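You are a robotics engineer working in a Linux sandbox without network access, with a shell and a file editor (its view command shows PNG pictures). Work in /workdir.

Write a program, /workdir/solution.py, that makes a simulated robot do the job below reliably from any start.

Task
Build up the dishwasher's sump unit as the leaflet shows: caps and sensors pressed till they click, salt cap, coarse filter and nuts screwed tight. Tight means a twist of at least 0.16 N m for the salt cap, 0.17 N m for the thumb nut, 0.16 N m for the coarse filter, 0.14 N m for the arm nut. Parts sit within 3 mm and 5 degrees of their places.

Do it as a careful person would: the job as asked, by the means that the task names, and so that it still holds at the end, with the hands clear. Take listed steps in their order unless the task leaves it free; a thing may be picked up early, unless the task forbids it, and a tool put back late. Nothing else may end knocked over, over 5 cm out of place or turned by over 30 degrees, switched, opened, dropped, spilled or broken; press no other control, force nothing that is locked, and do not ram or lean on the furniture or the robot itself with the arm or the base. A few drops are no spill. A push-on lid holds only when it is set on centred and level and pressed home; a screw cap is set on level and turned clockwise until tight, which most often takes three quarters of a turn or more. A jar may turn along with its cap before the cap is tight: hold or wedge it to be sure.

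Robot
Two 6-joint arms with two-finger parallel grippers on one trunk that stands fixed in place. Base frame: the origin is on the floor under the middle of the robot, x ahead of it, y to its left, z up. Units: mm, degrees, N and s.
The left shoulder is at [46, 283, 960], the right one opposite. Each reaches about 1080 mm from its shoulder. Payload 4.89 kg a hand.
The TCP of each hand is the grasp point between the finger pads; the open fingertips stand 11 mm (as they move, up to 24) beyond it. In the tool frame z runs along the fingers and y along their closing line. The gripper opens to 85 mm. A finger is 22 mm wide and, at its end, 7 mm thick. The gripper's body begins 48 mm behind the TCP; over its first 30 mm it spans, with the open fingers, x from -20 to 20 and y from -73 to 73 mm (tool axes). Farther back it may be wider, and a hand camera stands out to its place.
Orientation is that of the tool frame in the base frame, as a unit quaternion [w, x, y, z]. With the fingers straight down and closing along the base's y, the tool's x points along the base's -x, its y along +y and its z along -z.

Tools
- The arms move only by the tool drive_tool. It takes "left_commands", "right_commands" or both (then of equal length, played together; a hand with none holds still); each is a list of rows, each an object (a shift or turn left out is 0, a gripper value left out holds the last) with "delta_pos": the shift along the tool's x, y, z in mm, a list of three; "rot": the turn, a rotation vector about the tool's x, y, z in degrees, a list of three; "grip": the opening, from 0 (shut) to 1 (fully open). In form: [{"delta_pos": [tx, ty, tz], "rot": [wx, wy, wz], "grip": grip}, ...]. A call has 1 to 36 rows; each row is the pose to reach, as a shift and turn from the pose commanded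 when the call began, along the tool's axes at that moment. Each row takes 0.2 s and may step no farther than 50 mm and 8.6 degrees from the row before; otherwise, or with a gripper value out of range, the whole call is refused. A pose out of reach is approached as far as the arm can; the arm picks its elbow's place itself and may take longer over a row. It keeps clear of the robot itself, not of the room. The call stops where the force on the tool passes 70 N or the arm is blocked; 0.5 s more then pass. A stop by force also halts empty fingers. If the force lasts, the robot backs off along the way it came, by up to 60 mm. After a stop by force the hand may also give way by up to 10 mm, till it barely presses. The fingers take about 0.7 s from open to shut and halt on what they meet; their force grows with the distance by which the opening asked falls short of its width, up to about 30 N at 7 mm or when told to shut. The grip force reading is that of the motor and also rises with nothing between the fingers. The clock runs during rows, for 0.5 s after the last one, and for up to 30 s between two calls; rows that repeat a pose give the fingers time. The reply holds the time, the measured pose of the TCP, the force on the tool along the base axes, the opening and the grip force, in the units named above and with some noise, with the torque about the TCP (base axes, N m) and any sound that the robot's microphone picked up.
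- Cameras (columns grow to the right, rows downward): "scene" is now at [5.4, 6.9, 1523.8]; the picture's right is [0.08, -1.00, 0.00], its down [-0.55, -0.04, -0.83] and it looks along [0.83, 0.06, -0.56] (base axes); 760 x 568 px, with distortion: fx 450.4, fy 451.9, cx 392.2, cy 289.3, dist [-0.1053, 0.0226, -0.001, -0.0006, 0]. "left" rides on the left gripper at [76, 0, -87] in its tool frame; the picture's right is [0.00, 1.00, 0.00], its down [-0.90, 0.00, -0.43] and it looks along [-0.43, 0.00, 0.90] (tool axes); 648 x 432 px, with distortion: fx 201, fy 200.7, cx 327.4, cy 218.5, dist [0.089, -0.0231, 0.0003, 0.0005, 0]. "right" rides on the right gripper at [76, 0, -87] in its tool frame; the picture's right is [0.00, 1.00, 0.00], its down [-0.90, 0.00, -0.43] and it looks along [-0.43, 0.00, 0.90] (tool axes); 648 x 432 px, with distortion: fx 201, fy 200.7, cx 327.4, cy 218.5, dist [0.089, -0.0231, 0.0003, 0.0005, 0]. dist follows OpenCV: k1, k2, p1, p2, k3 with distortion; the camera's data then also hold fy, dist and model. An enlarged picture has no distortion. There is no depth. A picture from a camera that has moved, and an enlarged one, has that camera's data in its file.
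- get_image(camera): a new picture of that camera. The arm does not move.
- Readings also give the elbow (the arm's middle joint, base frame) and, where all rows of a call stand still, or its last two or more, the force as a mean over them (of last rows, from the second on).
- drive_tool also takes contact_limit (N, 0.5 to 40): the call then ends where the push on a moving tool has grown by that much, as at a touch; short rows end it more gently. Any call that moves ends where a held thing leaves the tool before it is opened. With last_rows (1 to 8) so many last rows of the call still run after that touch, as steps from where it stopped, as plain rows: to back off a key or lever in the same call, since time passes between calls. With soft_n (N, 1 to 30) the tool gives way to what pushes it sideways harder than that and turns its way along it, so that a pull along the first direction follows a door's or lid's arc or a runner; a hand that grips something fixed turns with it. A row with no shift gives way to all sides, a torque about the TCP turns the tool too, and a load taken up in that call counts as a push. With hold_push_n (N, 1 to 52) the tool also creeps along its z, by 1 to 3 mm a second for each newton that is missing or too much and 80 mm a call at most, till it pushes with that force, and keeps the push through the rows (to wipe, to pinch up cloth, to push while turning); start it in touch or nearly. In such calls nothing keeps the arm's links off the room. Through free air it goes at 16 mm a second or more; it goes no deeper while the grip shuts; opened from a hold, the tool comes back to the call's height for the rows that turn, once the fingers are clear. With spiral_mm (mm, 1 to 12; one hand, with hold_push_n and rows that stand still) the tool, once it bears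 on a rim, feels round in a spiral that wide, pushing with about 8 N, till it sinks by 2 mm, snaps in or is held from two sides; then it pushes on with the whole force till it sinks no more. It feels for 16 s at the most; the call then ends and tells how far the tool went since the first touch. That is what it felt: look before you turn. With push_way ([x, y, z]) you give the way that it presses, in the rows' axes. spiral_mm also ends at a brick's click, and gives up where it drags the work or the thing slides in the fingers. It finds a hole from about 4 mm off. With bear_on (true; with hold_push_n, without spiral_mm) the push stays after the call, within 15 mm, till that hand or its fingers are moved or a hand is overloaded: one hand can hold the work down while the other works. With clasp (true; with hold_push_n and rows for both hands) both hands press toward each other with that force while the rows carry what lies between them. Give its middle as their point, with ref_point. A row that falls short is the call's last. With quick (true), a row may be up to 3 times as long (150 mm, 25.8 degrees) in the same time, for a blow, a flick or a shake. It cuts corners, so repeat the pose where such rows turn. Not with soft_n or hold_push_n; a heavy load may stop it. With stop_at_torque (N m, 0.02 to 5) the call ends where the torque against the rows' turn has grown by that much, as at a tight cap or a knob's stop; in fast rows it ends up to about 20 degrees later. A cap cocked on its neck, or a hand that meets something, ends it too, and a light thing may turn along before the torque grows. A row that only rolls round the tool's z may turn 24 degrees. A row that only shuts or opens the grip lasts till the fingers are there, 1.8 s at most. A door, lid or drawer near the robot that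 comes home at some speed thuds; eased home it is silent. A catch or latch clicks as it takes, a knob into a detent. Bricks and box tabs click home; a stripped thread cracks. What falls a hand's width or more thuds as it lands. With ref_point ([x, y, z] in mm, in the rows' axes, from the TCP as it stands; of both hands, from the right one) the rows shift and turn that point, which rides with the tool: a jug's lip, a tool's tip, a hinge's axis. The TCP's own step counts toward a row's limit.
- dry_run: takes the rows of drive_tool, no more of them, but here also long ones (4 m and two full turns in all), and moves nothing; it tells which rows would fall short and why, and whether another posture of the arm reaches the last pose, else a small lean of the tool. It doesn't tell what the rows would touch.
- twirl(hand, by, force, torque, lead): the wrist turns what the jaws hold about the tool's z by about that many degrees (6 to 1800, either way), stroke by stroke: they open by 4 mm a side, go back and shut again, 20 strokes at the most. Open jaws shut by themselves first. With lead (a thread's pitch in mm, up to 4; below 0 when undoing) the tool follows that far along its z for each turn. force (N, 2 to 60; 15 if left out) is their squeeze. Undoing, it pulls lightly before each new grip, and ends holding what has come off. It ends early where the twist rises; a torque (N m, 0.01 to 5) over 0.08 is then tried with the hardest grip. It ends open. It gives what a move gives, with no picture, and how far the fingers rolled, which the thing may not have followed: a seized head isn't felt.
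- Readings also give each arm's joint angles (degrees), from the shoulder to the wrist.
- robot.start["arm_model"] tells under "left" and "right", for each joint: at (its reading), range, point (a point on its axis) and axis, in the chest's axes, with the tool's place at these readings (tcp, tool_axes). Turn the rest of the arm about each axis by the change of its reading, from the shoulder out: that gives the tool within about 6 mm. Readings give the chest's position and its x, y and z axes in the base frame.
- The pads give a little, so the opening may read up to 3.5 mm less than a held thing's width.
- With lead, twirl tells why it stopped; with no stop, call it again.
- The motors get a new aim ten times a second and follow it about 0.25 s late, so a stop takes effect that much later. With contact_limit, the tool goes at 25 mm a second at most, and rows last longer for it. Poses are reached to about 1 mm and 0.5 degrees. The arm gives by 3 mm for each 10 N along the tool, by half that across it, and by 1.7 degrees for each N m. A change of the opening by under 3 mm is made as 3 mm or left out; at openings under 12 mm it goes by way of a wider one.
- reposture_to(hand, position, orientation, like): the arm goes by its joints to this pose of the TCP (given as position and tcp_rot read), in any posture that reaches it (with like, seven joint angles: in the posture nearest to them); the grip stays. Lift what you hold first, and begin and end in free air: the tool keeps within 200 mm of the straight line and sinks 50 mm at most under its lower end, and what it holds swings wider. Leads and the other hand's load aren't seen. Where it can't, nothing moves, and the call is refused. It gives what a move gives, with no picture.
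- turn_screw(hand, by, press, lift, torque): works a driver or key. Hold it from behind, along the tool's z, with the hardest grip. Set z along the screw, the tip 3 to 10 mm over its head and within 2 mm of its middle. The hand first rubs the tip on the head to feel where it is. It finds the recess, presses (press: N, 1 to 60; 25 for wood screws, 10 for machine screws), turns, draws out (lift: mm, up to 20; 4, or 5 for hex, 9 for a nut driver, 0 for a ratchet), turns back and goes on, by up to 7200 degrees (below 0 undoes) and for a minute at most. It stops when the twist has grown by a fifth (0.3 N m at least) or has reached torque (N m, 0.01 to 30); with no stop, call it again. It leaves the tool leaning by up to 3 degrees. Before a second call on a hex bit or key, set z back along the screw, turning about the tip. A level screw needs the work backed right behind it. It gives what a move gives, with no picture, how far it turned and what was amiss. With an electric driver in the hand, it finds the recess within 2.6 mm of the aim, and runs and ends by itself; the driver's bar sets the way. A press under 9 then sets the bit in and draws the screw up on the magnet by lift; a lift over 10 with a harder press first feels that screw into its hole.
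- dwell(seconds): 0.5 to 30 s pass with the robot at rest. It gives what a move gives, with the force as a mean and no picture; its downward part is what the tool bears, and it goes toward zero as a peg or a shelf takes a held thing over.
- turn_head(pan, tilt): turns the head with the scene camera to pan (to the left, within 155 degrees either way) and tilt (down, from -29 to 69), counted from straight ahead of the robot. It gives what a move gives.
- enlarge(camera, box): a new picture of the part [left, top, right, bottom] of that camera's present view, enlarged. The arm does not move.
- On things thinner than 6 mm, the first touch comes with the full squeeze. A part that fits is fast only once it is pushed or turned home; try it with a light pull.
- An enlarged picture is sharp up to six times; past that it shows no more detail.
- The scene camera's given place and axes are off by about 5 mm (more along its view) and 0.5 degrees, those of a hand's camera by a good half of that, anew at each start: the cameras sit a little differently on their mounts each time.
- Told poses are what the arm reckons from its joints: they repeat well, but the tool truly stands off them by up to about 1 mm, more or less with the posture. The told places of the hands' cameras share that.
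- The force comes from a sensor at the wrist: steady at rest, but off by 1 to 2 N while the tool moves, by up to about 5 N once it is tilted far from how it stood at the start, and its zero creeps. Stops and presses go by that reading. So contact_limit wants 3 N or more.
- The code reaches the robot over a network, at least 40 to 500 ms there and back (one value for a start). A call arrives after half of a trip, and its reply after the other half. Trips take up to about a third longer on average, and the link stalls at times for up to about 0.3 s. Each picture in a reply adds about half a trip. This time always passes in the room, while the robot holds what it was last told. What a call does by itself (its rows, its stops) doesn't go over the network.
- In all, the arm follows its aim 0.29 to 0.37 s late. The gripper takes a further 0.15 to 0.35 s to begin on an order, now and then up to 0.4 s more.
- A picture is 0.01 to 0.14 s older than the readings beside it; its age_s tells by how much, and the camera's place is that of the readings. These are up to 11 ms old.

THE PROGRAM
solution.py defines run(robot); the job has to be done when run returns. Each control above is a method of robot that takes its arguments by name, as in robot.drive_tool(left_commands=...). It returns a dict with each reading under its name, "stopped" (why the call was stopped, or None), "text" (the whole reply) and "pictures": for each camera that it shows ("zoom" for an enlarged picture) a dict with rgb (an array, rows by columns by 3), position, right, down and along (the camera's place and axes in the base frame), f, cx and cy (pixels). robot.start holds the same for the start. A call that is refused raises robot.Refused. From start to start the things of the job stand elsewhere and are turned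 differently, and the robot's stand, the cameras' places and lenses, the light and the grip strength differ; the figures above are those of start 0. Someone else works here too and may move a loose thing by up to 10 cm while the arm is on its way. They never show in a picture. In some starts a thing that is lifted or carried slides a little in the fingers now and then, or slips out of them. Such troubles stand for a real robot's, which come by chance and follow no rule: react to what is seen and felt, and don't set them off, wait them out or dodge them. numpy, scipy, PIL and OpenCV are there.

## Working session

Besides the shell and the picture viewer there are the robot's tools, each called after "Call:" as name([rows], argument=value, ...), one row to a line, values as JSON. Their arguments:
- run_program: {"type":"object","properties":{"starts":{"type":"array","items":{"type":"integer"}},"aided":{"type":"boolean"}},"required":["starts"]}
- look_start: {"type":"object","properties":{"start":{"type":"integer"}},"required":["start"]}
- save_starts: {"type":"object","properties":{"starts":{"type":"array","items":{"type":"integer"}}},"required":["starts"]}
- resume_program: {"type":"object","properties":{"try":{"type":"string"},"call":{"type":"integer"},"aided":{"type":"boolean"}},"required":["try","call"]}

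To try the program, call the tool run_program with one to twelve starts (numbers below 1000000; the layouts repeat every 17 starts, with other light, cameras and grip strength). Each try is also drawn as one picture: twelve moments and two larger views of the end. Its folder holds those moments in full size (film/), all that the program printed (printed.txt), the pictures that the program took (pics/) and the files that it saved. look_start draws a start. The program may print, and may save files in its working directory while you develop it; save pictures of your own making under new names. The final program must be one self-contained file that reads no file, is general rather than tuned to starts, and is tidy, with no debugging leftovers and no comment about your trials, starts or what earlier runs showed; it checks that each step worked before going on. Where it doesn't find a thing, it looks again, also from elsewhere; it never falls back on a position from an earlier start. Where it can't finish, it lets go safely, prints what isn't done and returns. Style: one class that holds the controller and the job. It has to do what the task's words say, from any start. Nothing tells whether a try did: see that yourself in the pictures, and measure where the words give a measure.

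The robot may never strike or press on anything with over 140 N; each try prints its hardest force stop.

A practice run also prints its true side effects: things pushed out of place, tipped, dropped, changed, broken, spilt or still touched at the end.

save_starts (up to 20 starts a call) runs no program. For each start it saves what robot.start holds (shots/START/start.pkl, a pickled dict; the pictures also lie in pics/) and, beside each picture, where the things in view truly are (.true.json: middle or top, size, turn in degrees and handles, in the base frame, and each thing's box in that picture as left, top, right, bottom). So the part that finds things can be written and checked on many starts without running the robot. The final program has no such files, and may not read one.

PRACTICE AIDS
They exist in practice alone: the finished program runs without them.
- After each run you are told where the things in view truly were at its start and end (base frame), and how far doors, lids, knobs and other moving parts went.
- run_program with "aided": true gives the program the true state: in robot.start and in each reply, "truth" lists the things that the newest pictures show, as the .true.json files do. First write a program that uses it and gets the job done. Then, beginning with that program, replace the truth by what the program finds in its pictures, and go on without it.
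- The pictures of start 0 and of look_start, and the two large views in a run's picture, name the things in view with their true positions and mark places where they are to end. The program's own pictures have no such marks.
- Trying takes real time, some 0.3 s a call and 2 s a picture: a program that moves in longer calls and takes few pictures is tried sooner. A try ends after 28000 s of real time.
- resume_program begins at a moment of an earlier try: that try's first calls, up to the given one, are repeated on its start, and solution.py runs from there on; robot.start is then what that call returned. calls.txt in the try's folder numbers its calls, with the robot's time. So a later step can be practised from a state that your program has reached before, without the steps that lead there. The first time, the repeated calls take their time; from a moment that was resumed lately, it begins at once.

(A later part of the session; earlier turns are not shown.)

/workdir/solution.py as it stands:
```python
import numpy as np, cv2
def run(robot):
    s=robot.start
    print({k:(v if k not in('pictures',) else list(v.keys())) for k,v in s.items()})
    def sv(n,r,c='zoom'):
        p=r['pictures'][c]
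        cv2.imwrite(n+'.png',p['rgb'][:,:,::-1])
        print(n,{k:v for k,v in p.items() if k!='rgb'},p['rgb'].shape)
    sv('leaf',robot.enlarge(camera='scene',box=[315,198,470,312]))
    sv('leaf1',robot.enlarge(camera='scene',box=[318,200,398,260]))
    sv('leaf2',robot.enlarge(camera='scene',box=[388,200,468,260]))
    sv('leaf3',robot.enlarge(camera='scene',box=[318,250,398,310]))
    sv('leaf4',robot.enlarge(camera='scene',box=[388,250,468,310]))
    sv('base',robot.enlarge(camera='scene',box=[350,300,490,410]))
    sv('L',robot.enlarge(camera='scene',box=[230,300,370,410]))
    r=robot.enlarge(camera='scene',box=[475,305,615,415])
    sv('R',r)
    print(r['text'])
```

View /workdir/runs/002_start0/film.png

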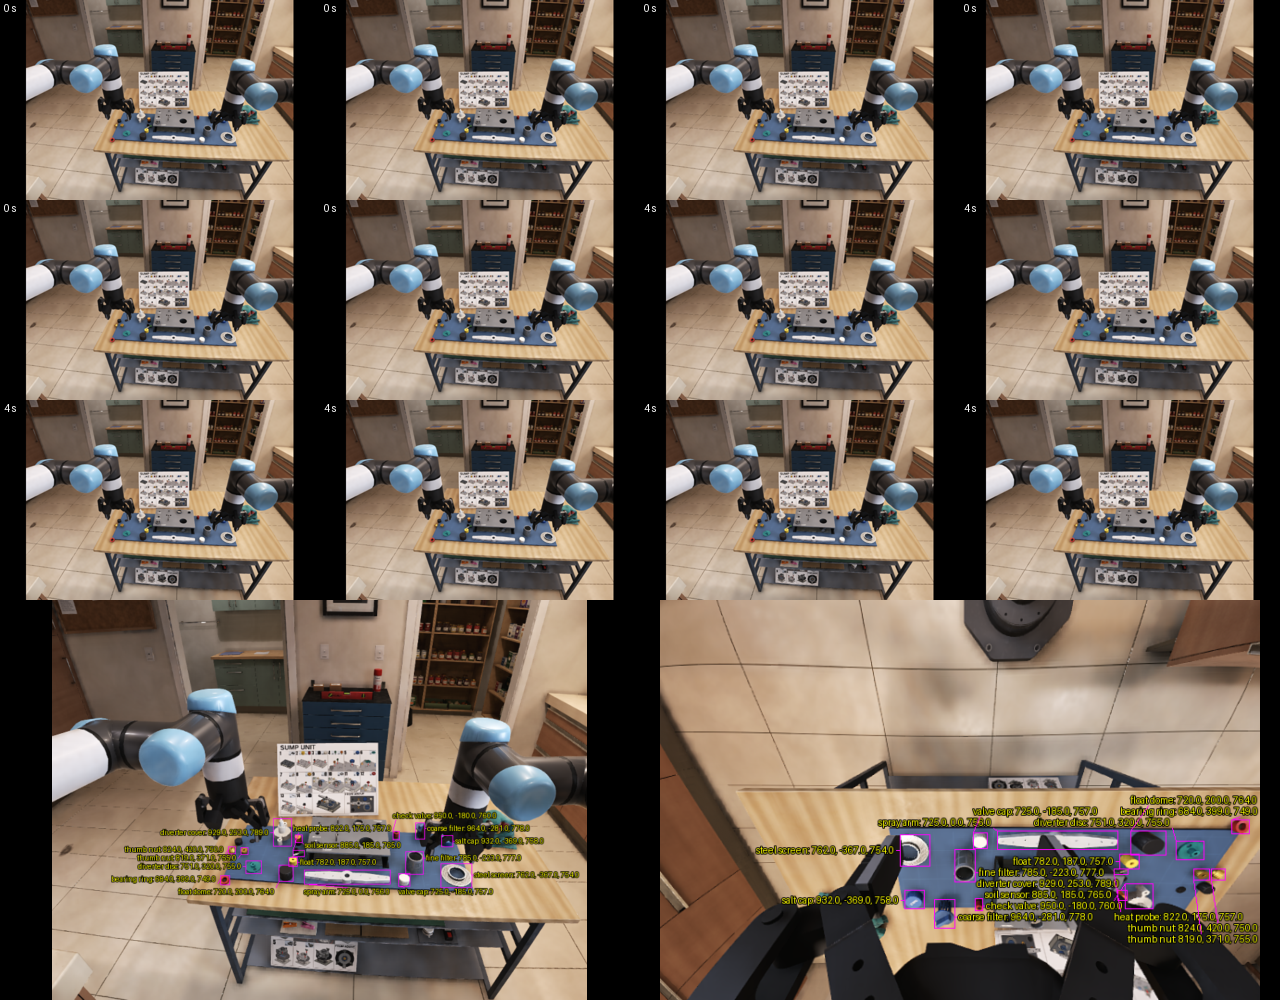

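View /workdir/runs/002_start0/leaf.png

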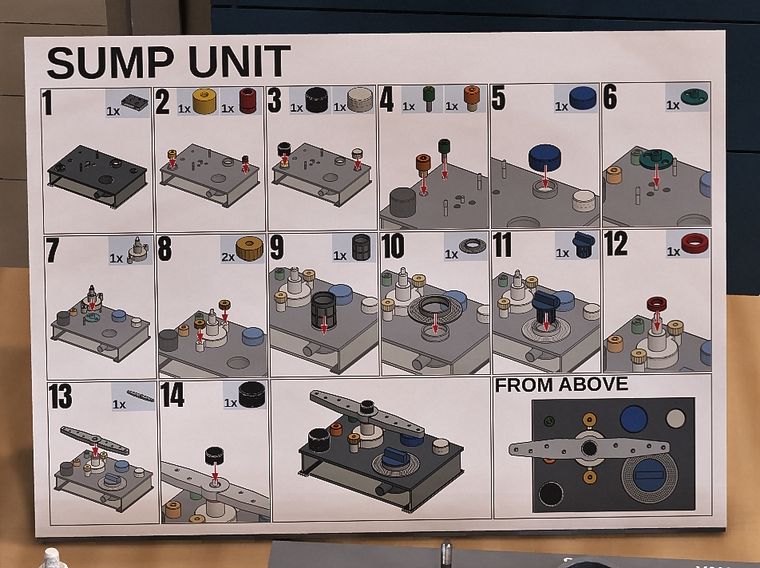

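View /workdir/runs/002_start0/base.png

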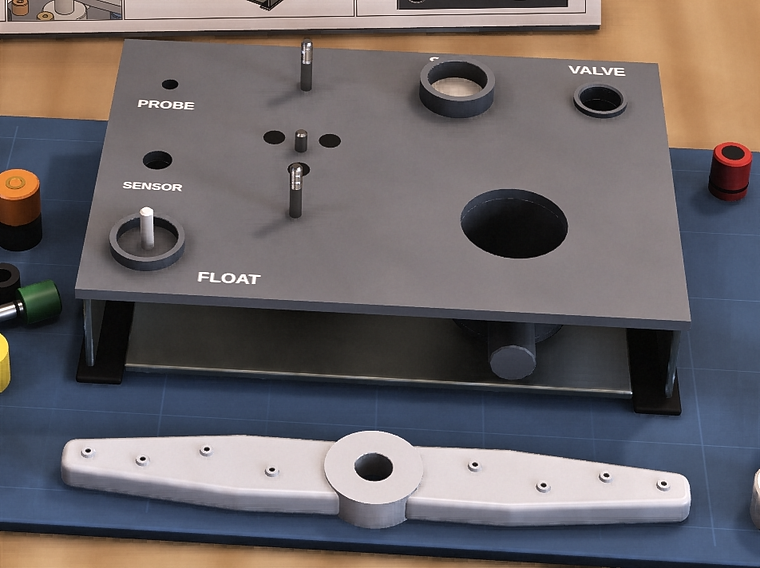

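View /workdir/runs/002_start0/L.png

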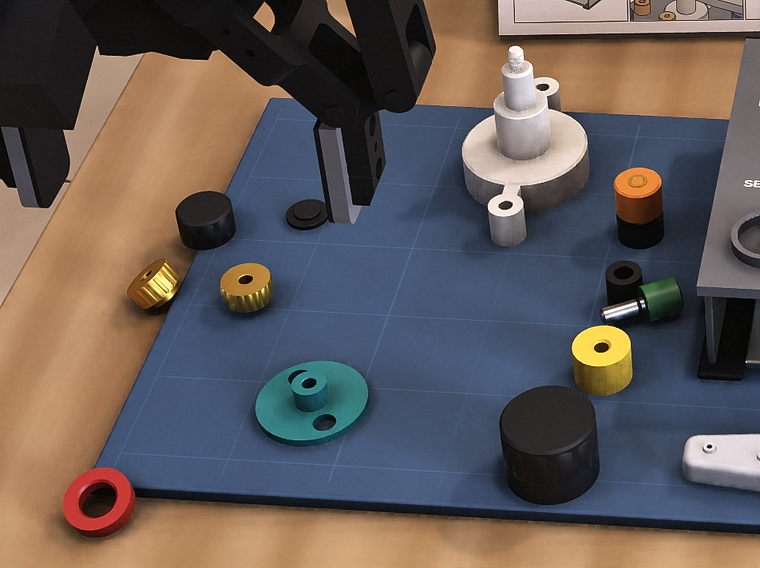

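View /workdir/runs/002_start0/R.png

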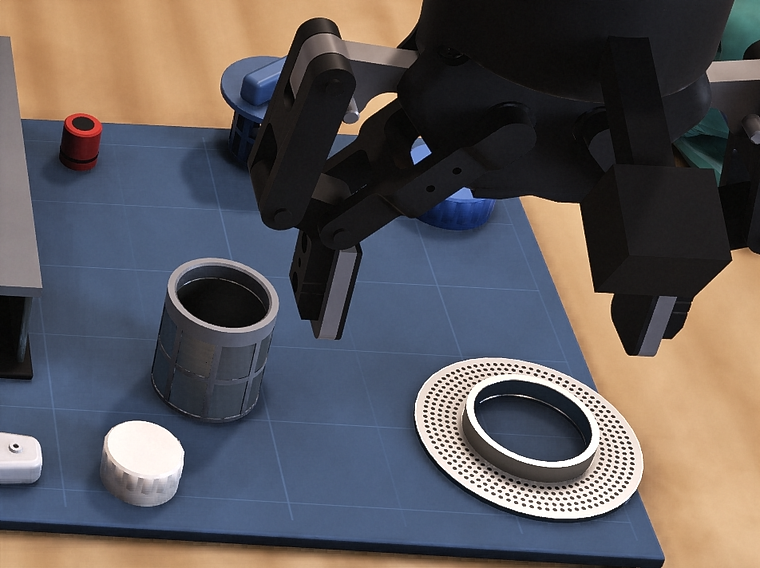

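View /workdir/runs/002_start0/leaf1.png

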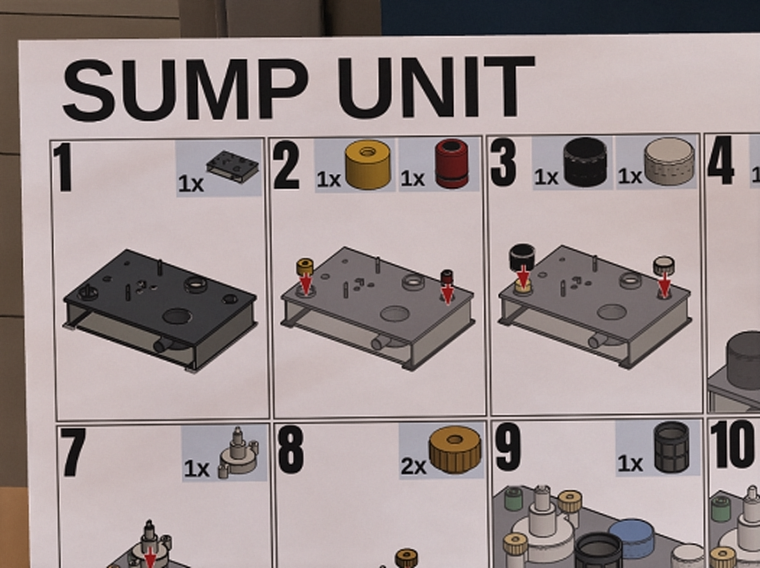

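View /workdir/runs/002_start0/leaf2.png

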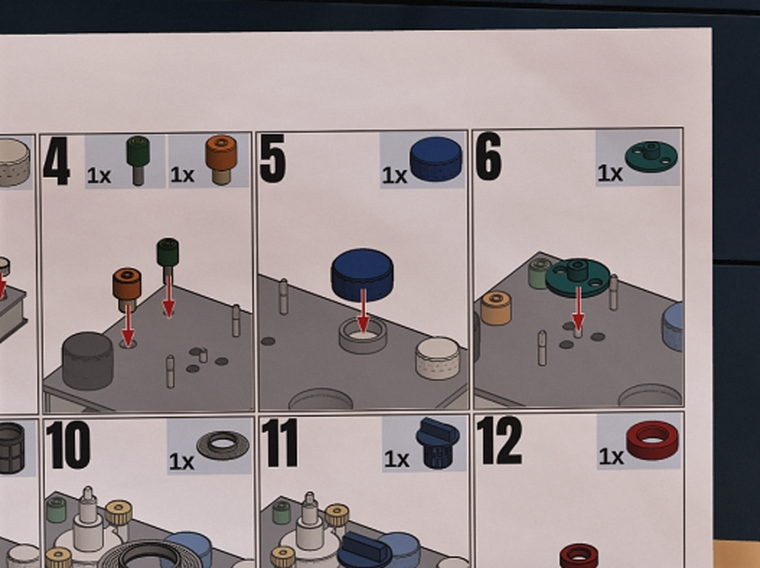

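View /workdir/runs/002_start0/leaf3.png

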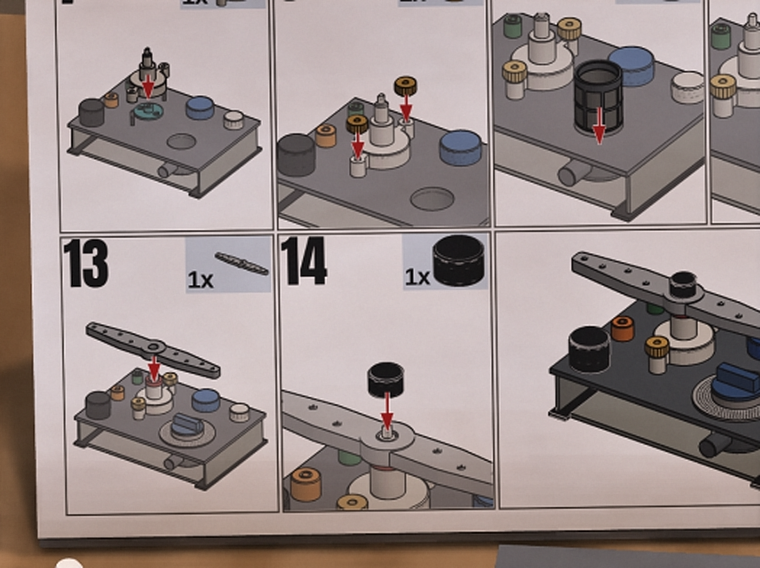

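View /workdir/runs/002_start0/leaf4.png

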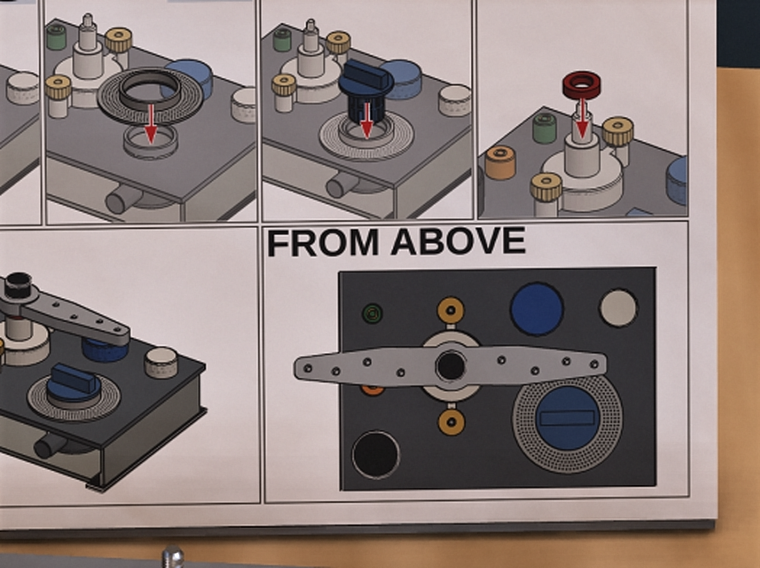

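```bash
cd /workdir; cat > t1.py <<'E'
import json,pickle,collections
D=collections.defaultdict(dict)
for s in range(17):
    st=pickle.load(open(f'shots/{s}/start.pkl','rb'))
    print(s,st['left_position'],st['right_position'],st['chest position'],st['head pan, tilt'],st['pictures']['scene']['position'],st['pictures']['scene']['f'],st['pictures']['left']['f'],st['pictures']['right']['f'])
    seen=set()
    for c in ['scene','left','right']:
        for t in json.load(open(f'shots/{s}/pics/000_{c}.true.json'))['things']:
            k=(t['name'],tuple(t['centre']))
            if k in seen: continue
            seen.add(k)
            D[t['name']].setdefault(s,[]).append(t)
for n in D:
    print(n, list(D[n].values())[0][0]['size'])
    print('  '+' | '.join(f"{s}:"+';'.join(f"{t['centre'][0]:.0f},{t['centre'][1]:.0f},{t['centre'][2]:.0f} y{t['yaw']:.0f}"+(f" T{t['tilt']}" if t['tilt'] else '') for t in D[n][s]) for s in D[n]))
E
python3 t1.py
```

```text
0 [505.6, 241.2, 1095.9] [515.0, -220.8, 1055.3] [-0.1, 0.0, 960.2] [4.4, 33.8] [   5.4    6.9 1523.8] 450.4 201.0 201.0
1 [489.7, 273.6, 1111.8] [540.2, -149.9, 1119.9] [0.1, 0.1, 959.9] [10.9, 42.7] [  -1.8   16.2 1509.9] 387.3 201.0 201.0
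2 [631.7, 237.7, 1030.8] [613.8, -303.0, 1064.5] [0.1, -0.2, 960.0] [3.8, 45.3] [  -2.6    5.5 1506. ] 417.5 201.0 201.0
3 [669.3, 328.9, 1079.0] [637.5, -222.9, 1084.1] [-0.0, 0.1, 960.1] [0.3, 33.9] [5.5000e+00 5.0000e-01 1.5236e+03] 397.4 201.0 201.0
4 [543.0, 138.8, 1082.6] [639.1, -304.7, 1015.6] [0.1, 0.1, 960.1] [-3.2, 45.4] [  -2.6   -4.7 1505.9] 450.1 201.0 201.0
5 [614.2, 307.8, 1122.3] [531.0, -178.6, 1090.5] [0.0, 0.1, 959.8] [1.3, 44.9] [  -2.2    1.9 1506.7] 354.3 201.0 201.0
6 [547.7, 330.6, 1053.1] [610.4, -161.3, 1060.4] [-0.0, 0.0, 960.1] [9.5, 46.6] [  -4.7   13.6 1504.2] 369.6 201.0 201.0
7 [596.9, 237.6, 1068.6] [522.0, -204.4, 1055.1] [0.2, -0.1, 960.0] [10.4, 37.3] [   2.    16.1 1518.1] 425.9 201.0 201.0
8 [674.8, 380.7, 1060.5] [524.2, -198.1, 1061.7] [0.0, 0.0, 960.1] [-0.3, 44.2] [-1.6000e+00 -5.0000e-01  1.5076e+03] 357.5 201.0 201.0
9 [633.6, 333.9, 1118.0] [555.0, -78.6, 1027.2] [0.0, 0.0, 960.0] [8.5, 45.5] [  -3.5   12.2 1505.8] 447.8 201.0 201.0
10 [528.8, 310.9, 1033.9] [540.5, -149.3, 1045.9] [0.2, -0.1, 960.0] [9.8, 38.6] [1.5000e+00 1.5100e+01 1.5162e+03] 381.6 201.0 201.0
11 [572.7, 242.7, 1109.6] [585.9, -166.7, 1093.6] [0.1, -0.0, 959.9] [1.8, 44.2] [-1.5000e+00  2.7000e+00  1.5077e+03] 430.9 201.0 201.0
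12 [665.3, 338.8, 1069.6] [545.3, -129.4, 1077.7] [0.2, 0.2, 960.0] [4.3, 42.4] [-3.0000e-01  6.4000e+00  1.5104e+03] 426.8 201.0 201.0
13 [497.0, 259.5, 1079.1] [599.8, -222.9, 1021.9] [-0.1, -0.0, 960.0] [8.1, 47.0] [  -4.7   11.6 1503.6] 424.6 201.0 201.0
14 [606.1, 283.8, 1034.5] [565.0, -217.7, 1089.4] [0.1, -0.1, 959.9] [2.5, 44.6] [  -1.9    3.7 1507. ] 362.0 201.0 201.0
15 [505.7, 242.9, 1103.0] [530.4, -180.1, 1103.7] [0.2, 0.0, 960.0] [-2.9, 38.3] [   2.8   -4.5 1516.6] 389.5 201.0 201.0
16 [554.0, 318.5, 1059.8] [543.7, -137.5, 1114.8] [0.3, 0.1, 960.0] [11.0, 41.5] [-1.0000e+00  1.6600e+01  1.5117e+03] 430.2 201.0 201.0
check valve [20.0, 20.0, 25.0]
  0:950,-180,760 y-40 | 1:937,-56,760 y-174 | 2:821,-212,760 y147 | 3:880,-135,760 y-90 | 4:696,-235,760 y-4 | 5:887,-152,760 y167 | 6:876,-69,760 y17 | 7:810,-138,760 y-22 | 8:814,-223,760 y-93 | 9:830,-35,760 y-90 | 10:894,-118,760 y-149 | 11:840,-168,760 y-126 | 12:952,-102,760 y-21 | 13:852,-185,760 y54 | 14:911,-138,760 y-103 | 15:965,-224,760 y133 | 16:992,-38,760 y120
float [28.0, 28.0, 19.0]
  0:782,187,757 y-90 | 1:782,337,757 y-90 | 2:732,187,757 y-90 | 3:782,237,757 y-90 | 4:732,137,757 y-90 | 5:732,237,757 y-90 | 6:883,291,757 y-74 | 7:694,224,757 y49 | 8:732,187,757 y-90 | 9:915,337,757 y38 | 10:732,287,757 y-90 | 11:686,234,757 y-134 | 12:782,287,757 y-90 | 13:732,187,757 y-90 | 14:894,230,757 y38 | 15:782,187,757 y-90 | 16:832,337,757 y-90
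diverter disc [52.0, 52.0, 15.0]
  0:751,320,755 y35 | 1:700,419,755 y-76 | 2:678,285,755 y-90 | 3:957,380,755 y-48 | 4:650,227,755 y-104 | 5:678,335,755 y-90 | 6:652,320,755 y-127 | 7:678,335,755 y-90 | 8:678,285,755 y-90 | 9:908,456,755 y-128 | 10:914,443,755 y-57 | 11:666,305,755 y102 | 12:728,385,755 y-90 | 13:643,269,755 y76 T19 | 14:647,337,755 y-177 | 15:741,286,755 y-28 | 16:836,411,755 y-161
diverter cover [66.0, 118.0, 82.0]
  0:929,253,789 y-90 | 1:845,425,789 y-90 | 2:795,275,789 y-90 | 3:845,325,789 y-90 | 4:795,225,789 y-90 | 5:933,322,789 y125 | 6:878,372,789 y-105 | 7:927,269,789 y89 | 8:795,275,789 y-90 | 9:795,425,789 y-90 | 10:795,375,789 y-90 | 11:795,325,789 y-90 | 12:845,375,789 y-90 | 13:795,275,789 y-90 | 14:911,299,789 y95 | 15:887,283,789 y-91 | 16:950,439,789 y-114
fine filter [50.0, 50.0, 59.0]
  0:785,-223,777 y-10 | 1:848,-47,777 y-111 | 2:750,-200,777 y-90 | 3:800,-150,777 y-90 | 4:750,-250,777 y-90 | 5:771,-149,777 y-124 | 6:750,-100,777 y-90 | 7:750,-150,777 y-90 | 8:750,-200,777 y-90 | 9:914,-54,777 y57 | 10:750,-100,777 y-90 | 11:750,-150,777 y-90 | 12:800,-100,777 y-90 | 13:716,-184,777 y7 | 14:750,-150,777 y-90 | 15:800,-200,777 y-90 | 16:850,-50,777 y-90
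steel screen [100.0, 100.0, 13.0]
  0:762,-367,754 y17 | 1:748,-191,754 y-157 | 2:652,-319,754 y11 | 3:796,-304,754 y26 | 4:658,-389,754 y174 | 5:686,-270,754 y96 | 6:698,-237,754 y51 | 7:670,-308,754 y138 | 8:715,-332,754 y24 | 9:680,-203,754 y37 | 10:661,-254,754 y-128 | 11:662,-264,754 y-14 | 12:751,-249,754 y-152 | 13:890,-408,754 y-87 | 14:665,-332,754 y28 | 15:754,-357,754 y3 | 16:820,-218,754 y-9
bearing ring [30.0, 30.0, 8.0]
  0:684,399,749 y-21 T19 | 1:952,567,749 y31 T22 | 2:835,417,749 y45 T23 | 3:866,465,750 y174 T26 | 4:726,317,752 y105 | 5:653,463,750 y115 T26 | 6:840,516,750 y-122 T24 | 7:923,456,752 y118 | 8:845,417,749 y128 T22 | 9:767,512,752 y-41 | 10:761,514,751 y110 T29 | 11:896,432,752 y-116 | 12:919,453,752 y143 | 13:799,369,752 y153 | 14:785,465,750 y-44 T26 | 15:693,353,751 y3 T32 | 16:934,537,752 y82
spray arm [280.0, 44.0, 16.0]
  0:725,0,756 y-90 | 1:725,150,756 y-90 | 2:675,0,756 y-90 | 3:725,50,756 y-90 | 4:675,-50,756 y-90 | 5:675,50,756 y-90 | 6:675,100,756 y-90 | 7:675,50,756 y-90 | 8:675,0,756 y-90 | 9:675,150,756 y-90 | 10:675,100,756 y-90 | 11:675,50,756 y-90 | 12:725,100,756 y-90 | 13:675,0,756 y-90 | 14:675,50,756 y-90 | 15:725,0,756 y-90 | 16:775,150,756 y-90
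valve cap [35.0, 35.0, 19.0]
  0:725,-185,757 y-90 | 1:721,-46,757 y-177 | 2:684,-175,757 y-95 | 3:725,-135,757 y-90 | 4:907,-257,757 y-144 | 5:940,-123,756 y1 T27 | 6:670,-123,757 y-23 | 7:684,-148,757 y164 | 8:675,-185,757 y-90 | 9:675,-35,757 y-90 | 10:675,-85,757 y-90 | 11:688,-137,757 y22 | 12:736,-96,757 y-110 | 13:932,-172,757 y-179 | 14:678,-160,757 y-170 | 15:725,-185,757 y-90 | 16:775,-35,757 y-90
soil sensor [24.0, 24.0, 35.0]
  0:885,185,765 y-90 | 1:885,335,765 y-90 | 2:835,185,765 y-90 | 3:885,235,765 y-90 | 4:835,135,765 y-90 | 5:835,235,765 y-90 | 6:835,285,765 y-90 | 7:835,235,765 y-90 | 8:835,185,765 y-90 | 9:835,335,765 y-90 | 10:835,285,765 y-90 | 11:835,235,765 y-90 | 12:885,285,765 y-90 | 13:835,185,765 y-90 | 14:835,235,765 y-90 | 15:885,185,765 y-90 | 16:935,335,765 y-90
heat probe [18.0, 18.0, 40.0]
  0:822,175,757 y30 T90 | 1:835,335,768 y-90 | 2:764,175,757 y172 T90 | 3:821,218,757 y19 T90 | 4:787,116,757 y140 T90 | 5:785,235,768 y-90 | 6:785,285,768 y-90 | 7:749,224,757 y4 T90 | 8:785,185,768 y-90 | 9:785,335,768 y-90 | 10:765,282,757 y-19 T90 | 11:785,235,768 y-90 | 12:835,285,768 y-90 | 13:785,185,768 y-90 | 14:748,218,757 y89 T90 | 15:835,185,768 y-90 | 16:885,335,768 y-90
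float dome [43.0, 43.0, 33.0]
  0:720,200,764 y-90 | 1:720,350,764 y-90 | 2:907,275,764 y74 | 3:978,278,764 y-81 | 4:670,150,764 y-90 | 5:670,250,764 y-90 | 6:745,406,764 y-68 | 7:759,334,764 y-160 | 8:670,200,764 y-90 | 9:699,353,764 y99 | 10:638,320,763 y130 T21 | 11:917,287,764 y-124 | 12:720,300,764 y-90 | 13:904,297,764 y-158 | 14:670,250,764 y-90 | 15:720,200,764 y-90 | 16:754,361,764 y139
salt cap [48.0, 48.0, 20.0]
  0:932,-369,758 y-48 | 1:876,-165,758 y-145 | 2:787,-372,758 y-144 | 3:927,-322,758 y71 | 4:861,-467,756 y-105 T17 | 5:911,-308,758 y151 | 6:931,-187,758 y148 | 7:826,-295,758 y-180 | 8:887,-238,758 y-164 | 9:825,-171,758 y-22 | 10:858,-317,756 y-140 T17 | 11:805,-281,758 y111 | 12:969,-162,758 y22 | 13:905,-267,758 y127 | 14:891,-359,758 y100 | 15:966,-291,758 y133 | 16:953,-237,758 y-55
thumb nut [24.0, 24.0, 15.0]
  0:824,420,750 y-169 T37;819,371,755 y-173 | 1:747,574,752 y-5 T90;841,554,755 y-146 | 2:886,385,755 y-32;778,403,755 y136 | 3:860,396,755 y46;773,445,755 y167 | 4:852,296,755 y67;900,329,755 y52 | 5:815,470,750 y140 T38;725,410,755 y-90 | 6:780,530,752 y0 T90;725,460,755 y-90 | 7:863,449,755 y-15;790,458,755 y-124 | 8:924,379,755 y52;698,360,755 y-22 | 9:717,500,755 y117;725,570,749 y-92 T14 | 10:673,448,755 y-128;882,517,751 y-174 T50 | 11:813,399,755 y142;809,453,755 y-115 | 12:940,523,752 y180 T90;783,482,755 y103 | 13:915,352,755 y93;919,409,755 y165 | 14:721,400,755 y-61;916,411,755 y121 | 15:833,392,755 y145;730,420,750 y108 T30 | 16:801,575,752 y4 T90;825,510,755 y-90
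coarse filter [58.0, 58.0, 60.0]
  0:964,-281,778 y127 | 1:973,-139,778 y124 | 2:900,-301,778 y58 | 3:968,-191,778 y-62 | 4:850,-331,778 y178 | 5:893,-220,778 y-94 | 6:876,-274,778 y-146 | 7:923,-236,778 y93 | 8:915,-330,778 y-115 | 9:903,-315,765 y-16 T76 | 10:825,-170,778 y-90 | 11:910,-284,778 y-143 | 12:926,-275,778 y63 | 13:678,-298,778 y16 | 14:905,-250,778 y144 | 15:704,-262,778 y-1 | 16:962,-136,778 y-172
```

```bash
cd /workdir; cat > t2.py <<'E'
import pickle,cv2,numpy as np,json
ims=[]
for s in range(17):
    st=pickle.load(open(f'shots/{s}/start.pkl','rb'))
    im=st['pictures']['scene']['rgb'][:,:,::-1]
    T=json.load(open(f'shots/{s}/pics/000_scene.true.json'))['things']
    b=np.array([t['box'] for t in T]); x0,y0=b[:,0].min()-30,b[:,1].min()-30; x1,y1=b[:,2].max()+30,b[:,3].max()+30
    cx,cy=(x0+x1)//2,(y0+y1)//2
    c=cv2.getRectSubPix(im,(440,190),(float(cx),float(cy)))
    c=cv2.resize(c,None,fx=1.8,fy=1.8,interpolation=cv2.INTER_CUBIC)
    cv2.putText(c,str(s),(5,25),0,1,(0,0,255),2)
    ims.append(c)
ims.append(ims[0]*0)
for k in range(3):
    g=ims[k*6:k*6+6]
    cv2.imwrite(f'pics/m{k}.png',np.vstack([np.hstack(g[i:i+2]) for i in (0,2,4)]))
E
python3 t2.py
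```

```text
Traceback (most recent call last):
  File "/workdir/t2.py", line 7, in <module>
    b=np.array([t['box'] for t in T]); x0,y0=b[:,0].min()-30,b[:,1].min()-30; x1,y1=b[:,2].max()+30,b[:,3].max()+30
                ~^^^^^^^
KeyError: 'box'
```

View /workdir/pics/m0.png

```text
The path /workdir/pics/m0.png does not exist. Please provide a valid path.
```

View /workdir/pics/m1.png

```text
The path /workdir/pics/m1.png does not exist. Please provide a valid path.
```

View /workdir/pics/m2.png

```text
The path /workdir/pics/m2.png does not exist. Please provide a valid path.
```

Call:
look_start(start=9)

```text
time: 0.0
left_position: [633.6, 333.9, 1118.0]
left_tcp_rot: [0.0, 0.0, 1.0, 0.0]
left_wrist_force: [0.0, 0.0, 0.0]
left_ft_torque: [0.0, 0.0, 0.0]
left_width: 85.2
left_grip_force: 0.0
left_joint angles: [-4.8, 9.9, 0.0, 82.8, 92.7, 90.0, -4.8]
left_elbow: [132.8, 419.0, 1378.9]
right_position: [555.0, -78.6, 1027.2]
right_tcp_rot: [0.001, 0.0, 1.0, 0.001]
right_wrist_force: [0.0, 0.0, 0.0]
right_ft_torque: [0.0, 0.0, 0.0]
right_width: 85.2
right_grip_force: 0.0
right_joint angles: [21.7, 14.6, 0.0, 90.5, 105.2, 90.0, 21.7]
right_elbow: [156.9, -374.3, 1371.0]
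chest position: [0.0, 0.0, 960.0]
chest axes: [[1.0, 0.0, 0.0], [0.0, 1.0, 0.0], [0.0, 0.0, 1.0]]
head pan, tilt: [8.5, 45.5]
pictures: runs/003_start9/pics/000_scene.png, runs/003_start9/pics/000_right.png, runs/003_start9/pics/000_left.png
```

```bash
cd /workdir; sed -i "s/for t in T\])/for t in T if 'box' in t])/" t2.py; python3 t2.py
```

```text
(no output)
```

View /workdir/pics/m0.png

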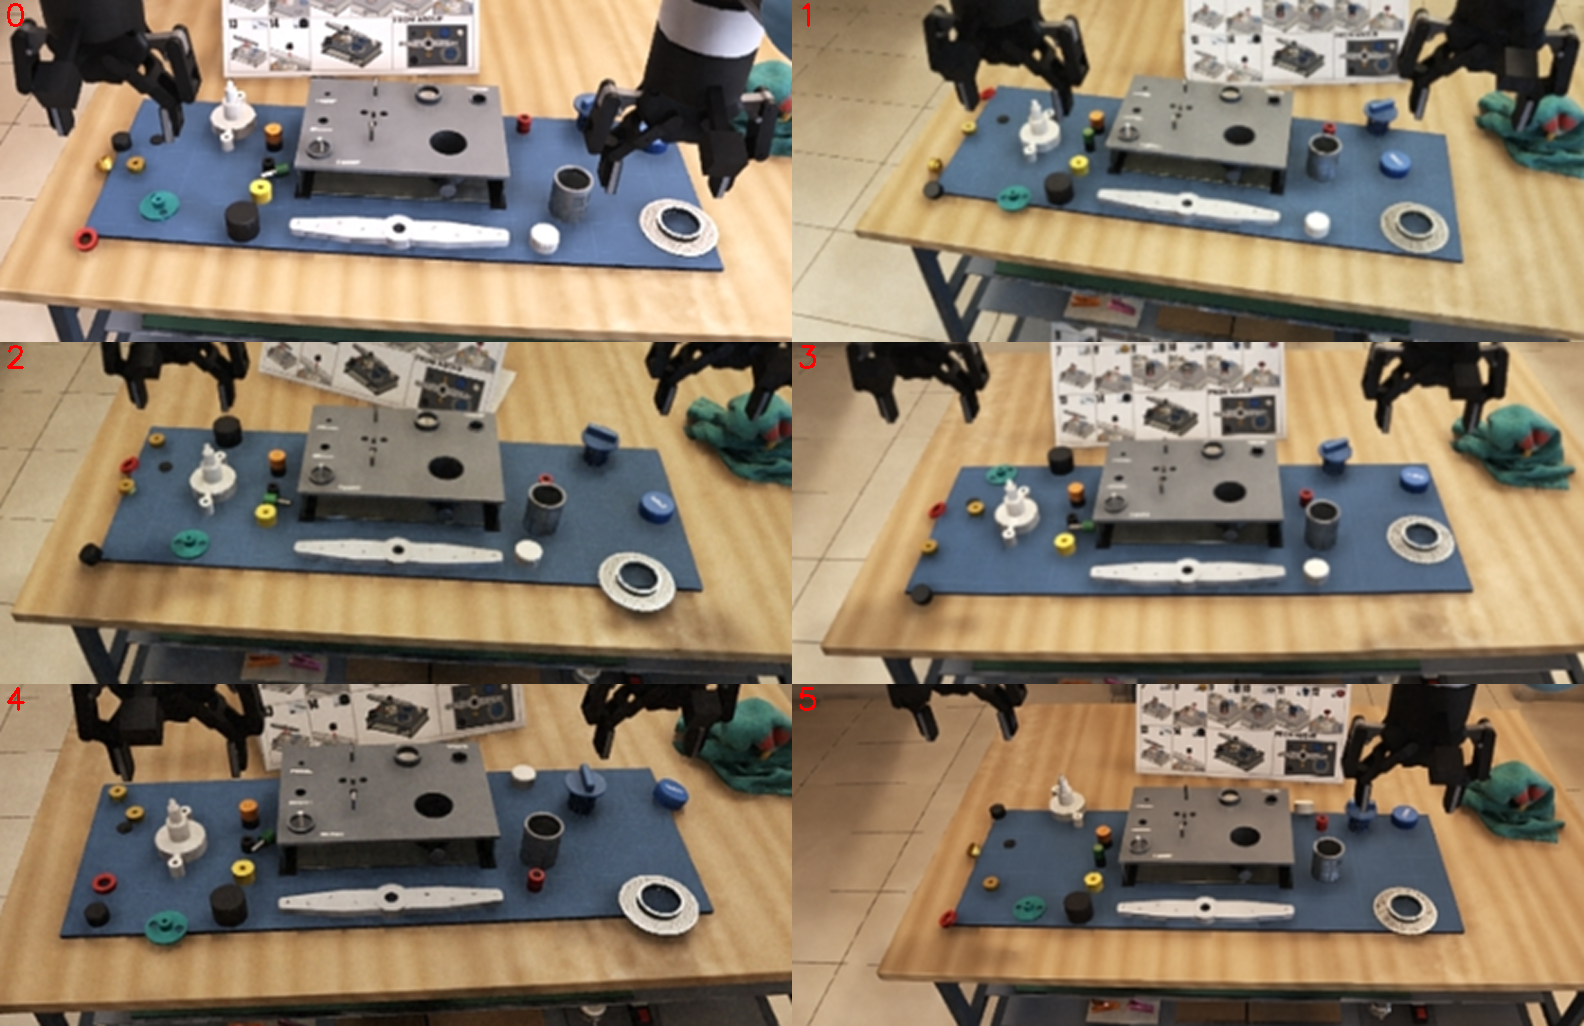

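View /workdir/pics/m1.png

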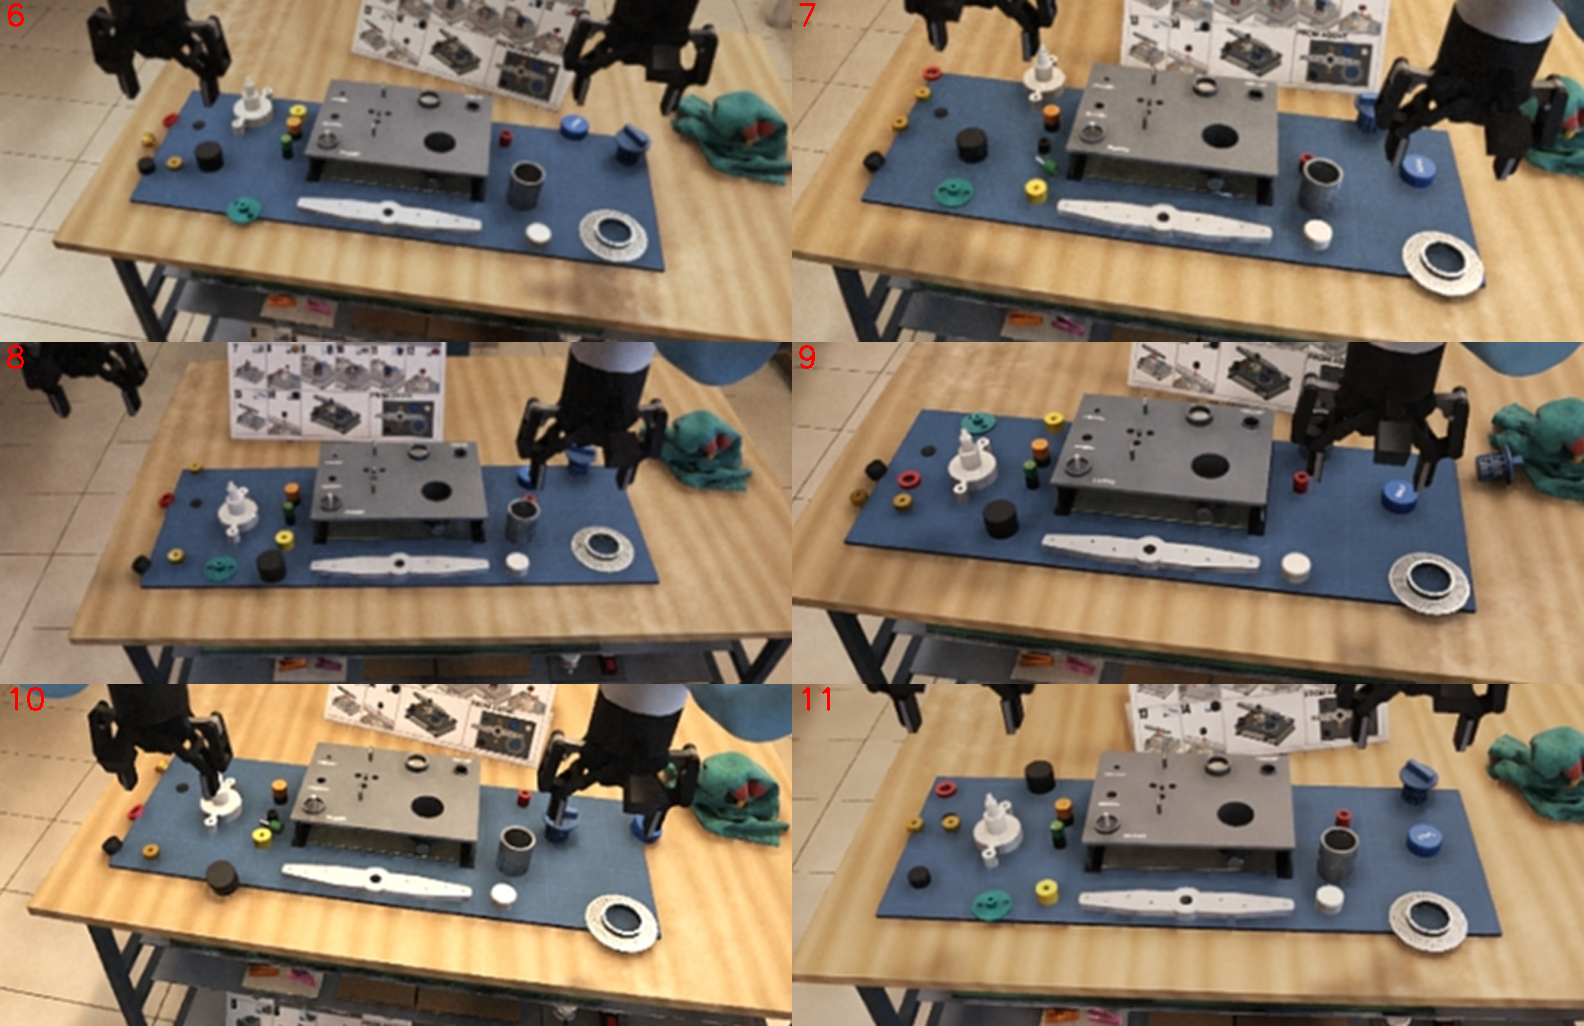

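View /workdir/pics/m2.png

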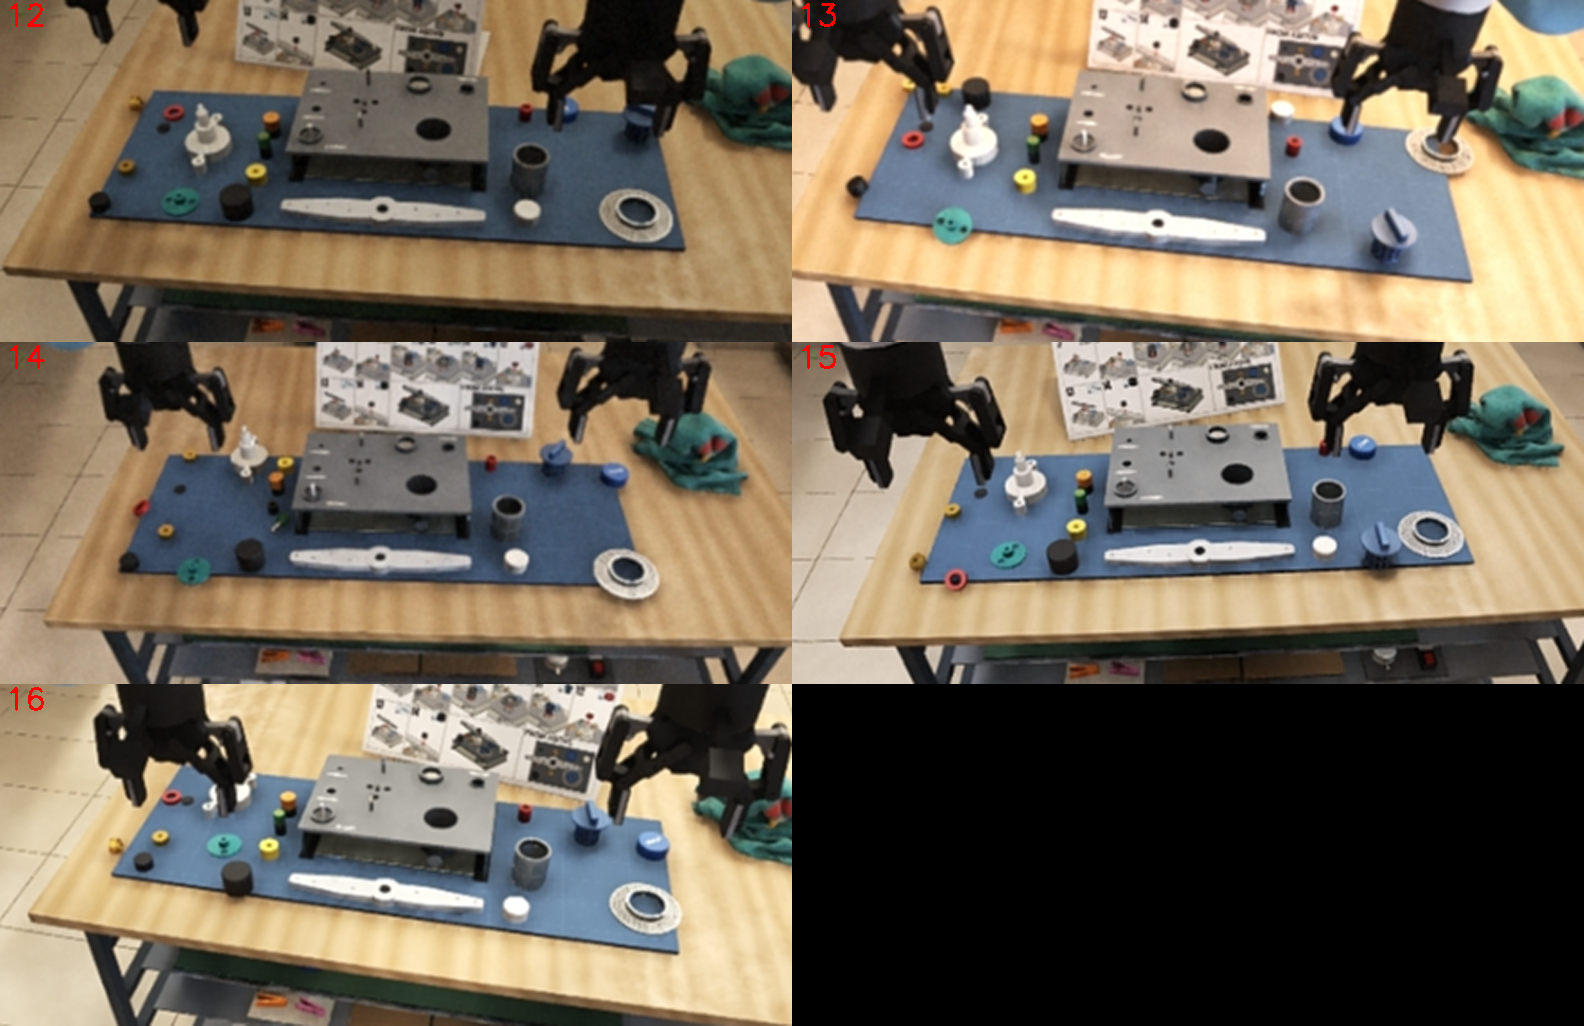

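```bash
cd /workdir; mkdir -p dev; cat > dev/lib0.py <<'E'
import numpy as np, cv2, time, pickle
from scipy.spatial.transform import Rotation as Rot
def qR(q): return Rot.from_quat([q[1],q[2],q[3],q[0]]).as_matrix()
def rv(v): return Rot.from_rotvec(np.radians(v)).as_matrix()
DOWN=np.diag([-1.,1,-1])
def tool(yaw=0,pitch=0): return rv([0,0,yaw])@rv([0,-pitch,0])@DOWN
class B:
    def __init__(s,robot): s.r=robot; s.st=robot.start; s.log=[]
    def pose(s,h): return np.array(s.st[h+'_position'],float),qR(s.st[h+'_tcp_rot'])
    def call(s,name,**k):
        t=time.time(); r=getattr(s.r,name)(**k)
        if 'left_position' in r: s.st=r
        s.dt=time.time()-t
        return r
    def go(s,h,p,R=None,grip=None,step=40,rstep=8,hold=0,**k):
        while True:
            p0,R0=s.pose(h)
            if R is None: R=R0
            d=R0.T@(np.array(p,float)-p0); w=np.degrees(Rot.from_matrix(R0.T@R).as_rotvec())
            n=max(1,int(np.ceil(max(np.linalg.norm(d)/step,np.linalg.norm(w)/rstep))))
            m=min(n,36-hold)
            rows=[dict(delta_pos=(d*i/n).tolist(),rot=(w*i/n).tolist()) for i in range(1,m+1)]
            rows+=[dict(rows[-1]) for _ in range(hold)]
            if grip is not None:
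                for r in rows: r['grip']=grip/85
            r=s.call('drive_tool',**{h+'_commands':rows},**k)
            if m==n or r['stopped']: return r
    def rep(s,h,tag=''):
        r=s.st
        print(tag,'t',r['time'],'p',r[h+'_position'],'q',r[h+'_tcp_rot'],'F',r[h+'_wrist_force'],'T',r[h+'_ft_torque'],'w',r[h+'_width'],r[h+'_grip_force'],'stop',r['stopped'],'dt %.1f'%s.dt,list(r.get('pictures',{})))
    def shot(s,cam,name,pt=None,half=40,box=None):
        if pt is not None:
            p,R=s.pose(cam); c=p+R@[76,0,-87]; A=np.array([[0,1,0],[-.9023,0,-.4311],[-.4311,0,.9023]])
            v=A@R.T@(np.array(pt)-c); x,y=v[:2]/v[2]; r2=x*x+y*y; k=1+.089*r2-.0231*r2*r2
            u,w=327.4+201*x*k,218.5+201*y*k; hh=half*201/v[2]
            box=[u-1.5*hh,w-hh,u+1.5*hh,w+hh]
        r=s.call('enlarge',camera=cam,box=[float(b) for b in box]) if box is not None else s.call('get_image',camera=cam)
        pic=r['pictures']['zoom' if box is not None else cam]
        cv2.imwrite(name+'.png',pic['rgb'][:,:,::-1])
        pickle.dump(dict(pic=pic,st={k:v for k,v in s.st.items() if k not in('pictures',)},truth=r.get('truth')),open(name+'.pkl','wb'))
        return r
E
cat dev/lib0.py > solution.py; cat >> solution.py <<'E'
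def run(robot):
    b=B(robot)
    r=b.go('left',[700,150,950],tool(),hold=0); b.rep('left'); print(r['text'])
    r=b.go('left',[700,150,950],tool(),hold=0); b.rep('left')
    r=b.go('left',[700,150,950],tool(),hold=2); b.rep('left'); print(r['text'])
    r=b.go('left',[860,40,900],tool(),hold=0); b.rep('left')
    r=b.shot('left','a0'); print(r['text'],b.dt)
    r=b.shot('left','a1',[875,40,810],75); print(r['text'],b.dt,{k:v for k,v in r['pictures']['zoom'].items() if k!='rgb'},r['pictures']['zoom']['rgb'].shape)
    r=b.call('dry_run',left_commands=[dict(delta_pos=[-150,0,0])]); print(r['text'],b.dt)
    r=b.go('left',[740,260,850],tool(),hold=0); b.rep('left')
    for w in (85,60,40,24,10,0):
        b.go('left',[700,280,790],tool(),grip=w,hold=3); b.rep('left',w)
        r=b.go('left',[700,280,750],tool(),step=2,contact_limit=3); b.rep('left',w)
        if w==85: print(r['text'])
        r=b.call('dwell',seconds=0.5); b.rep('left','dw')
    b.go('left',[700,280,850],tool(),grip=85,hold=3)
    import os; print(os.getcwd(),os.cpu_count(),os.path.exists('/workdir/dev/lib0.py'))
E
```

```text
(no output)
```

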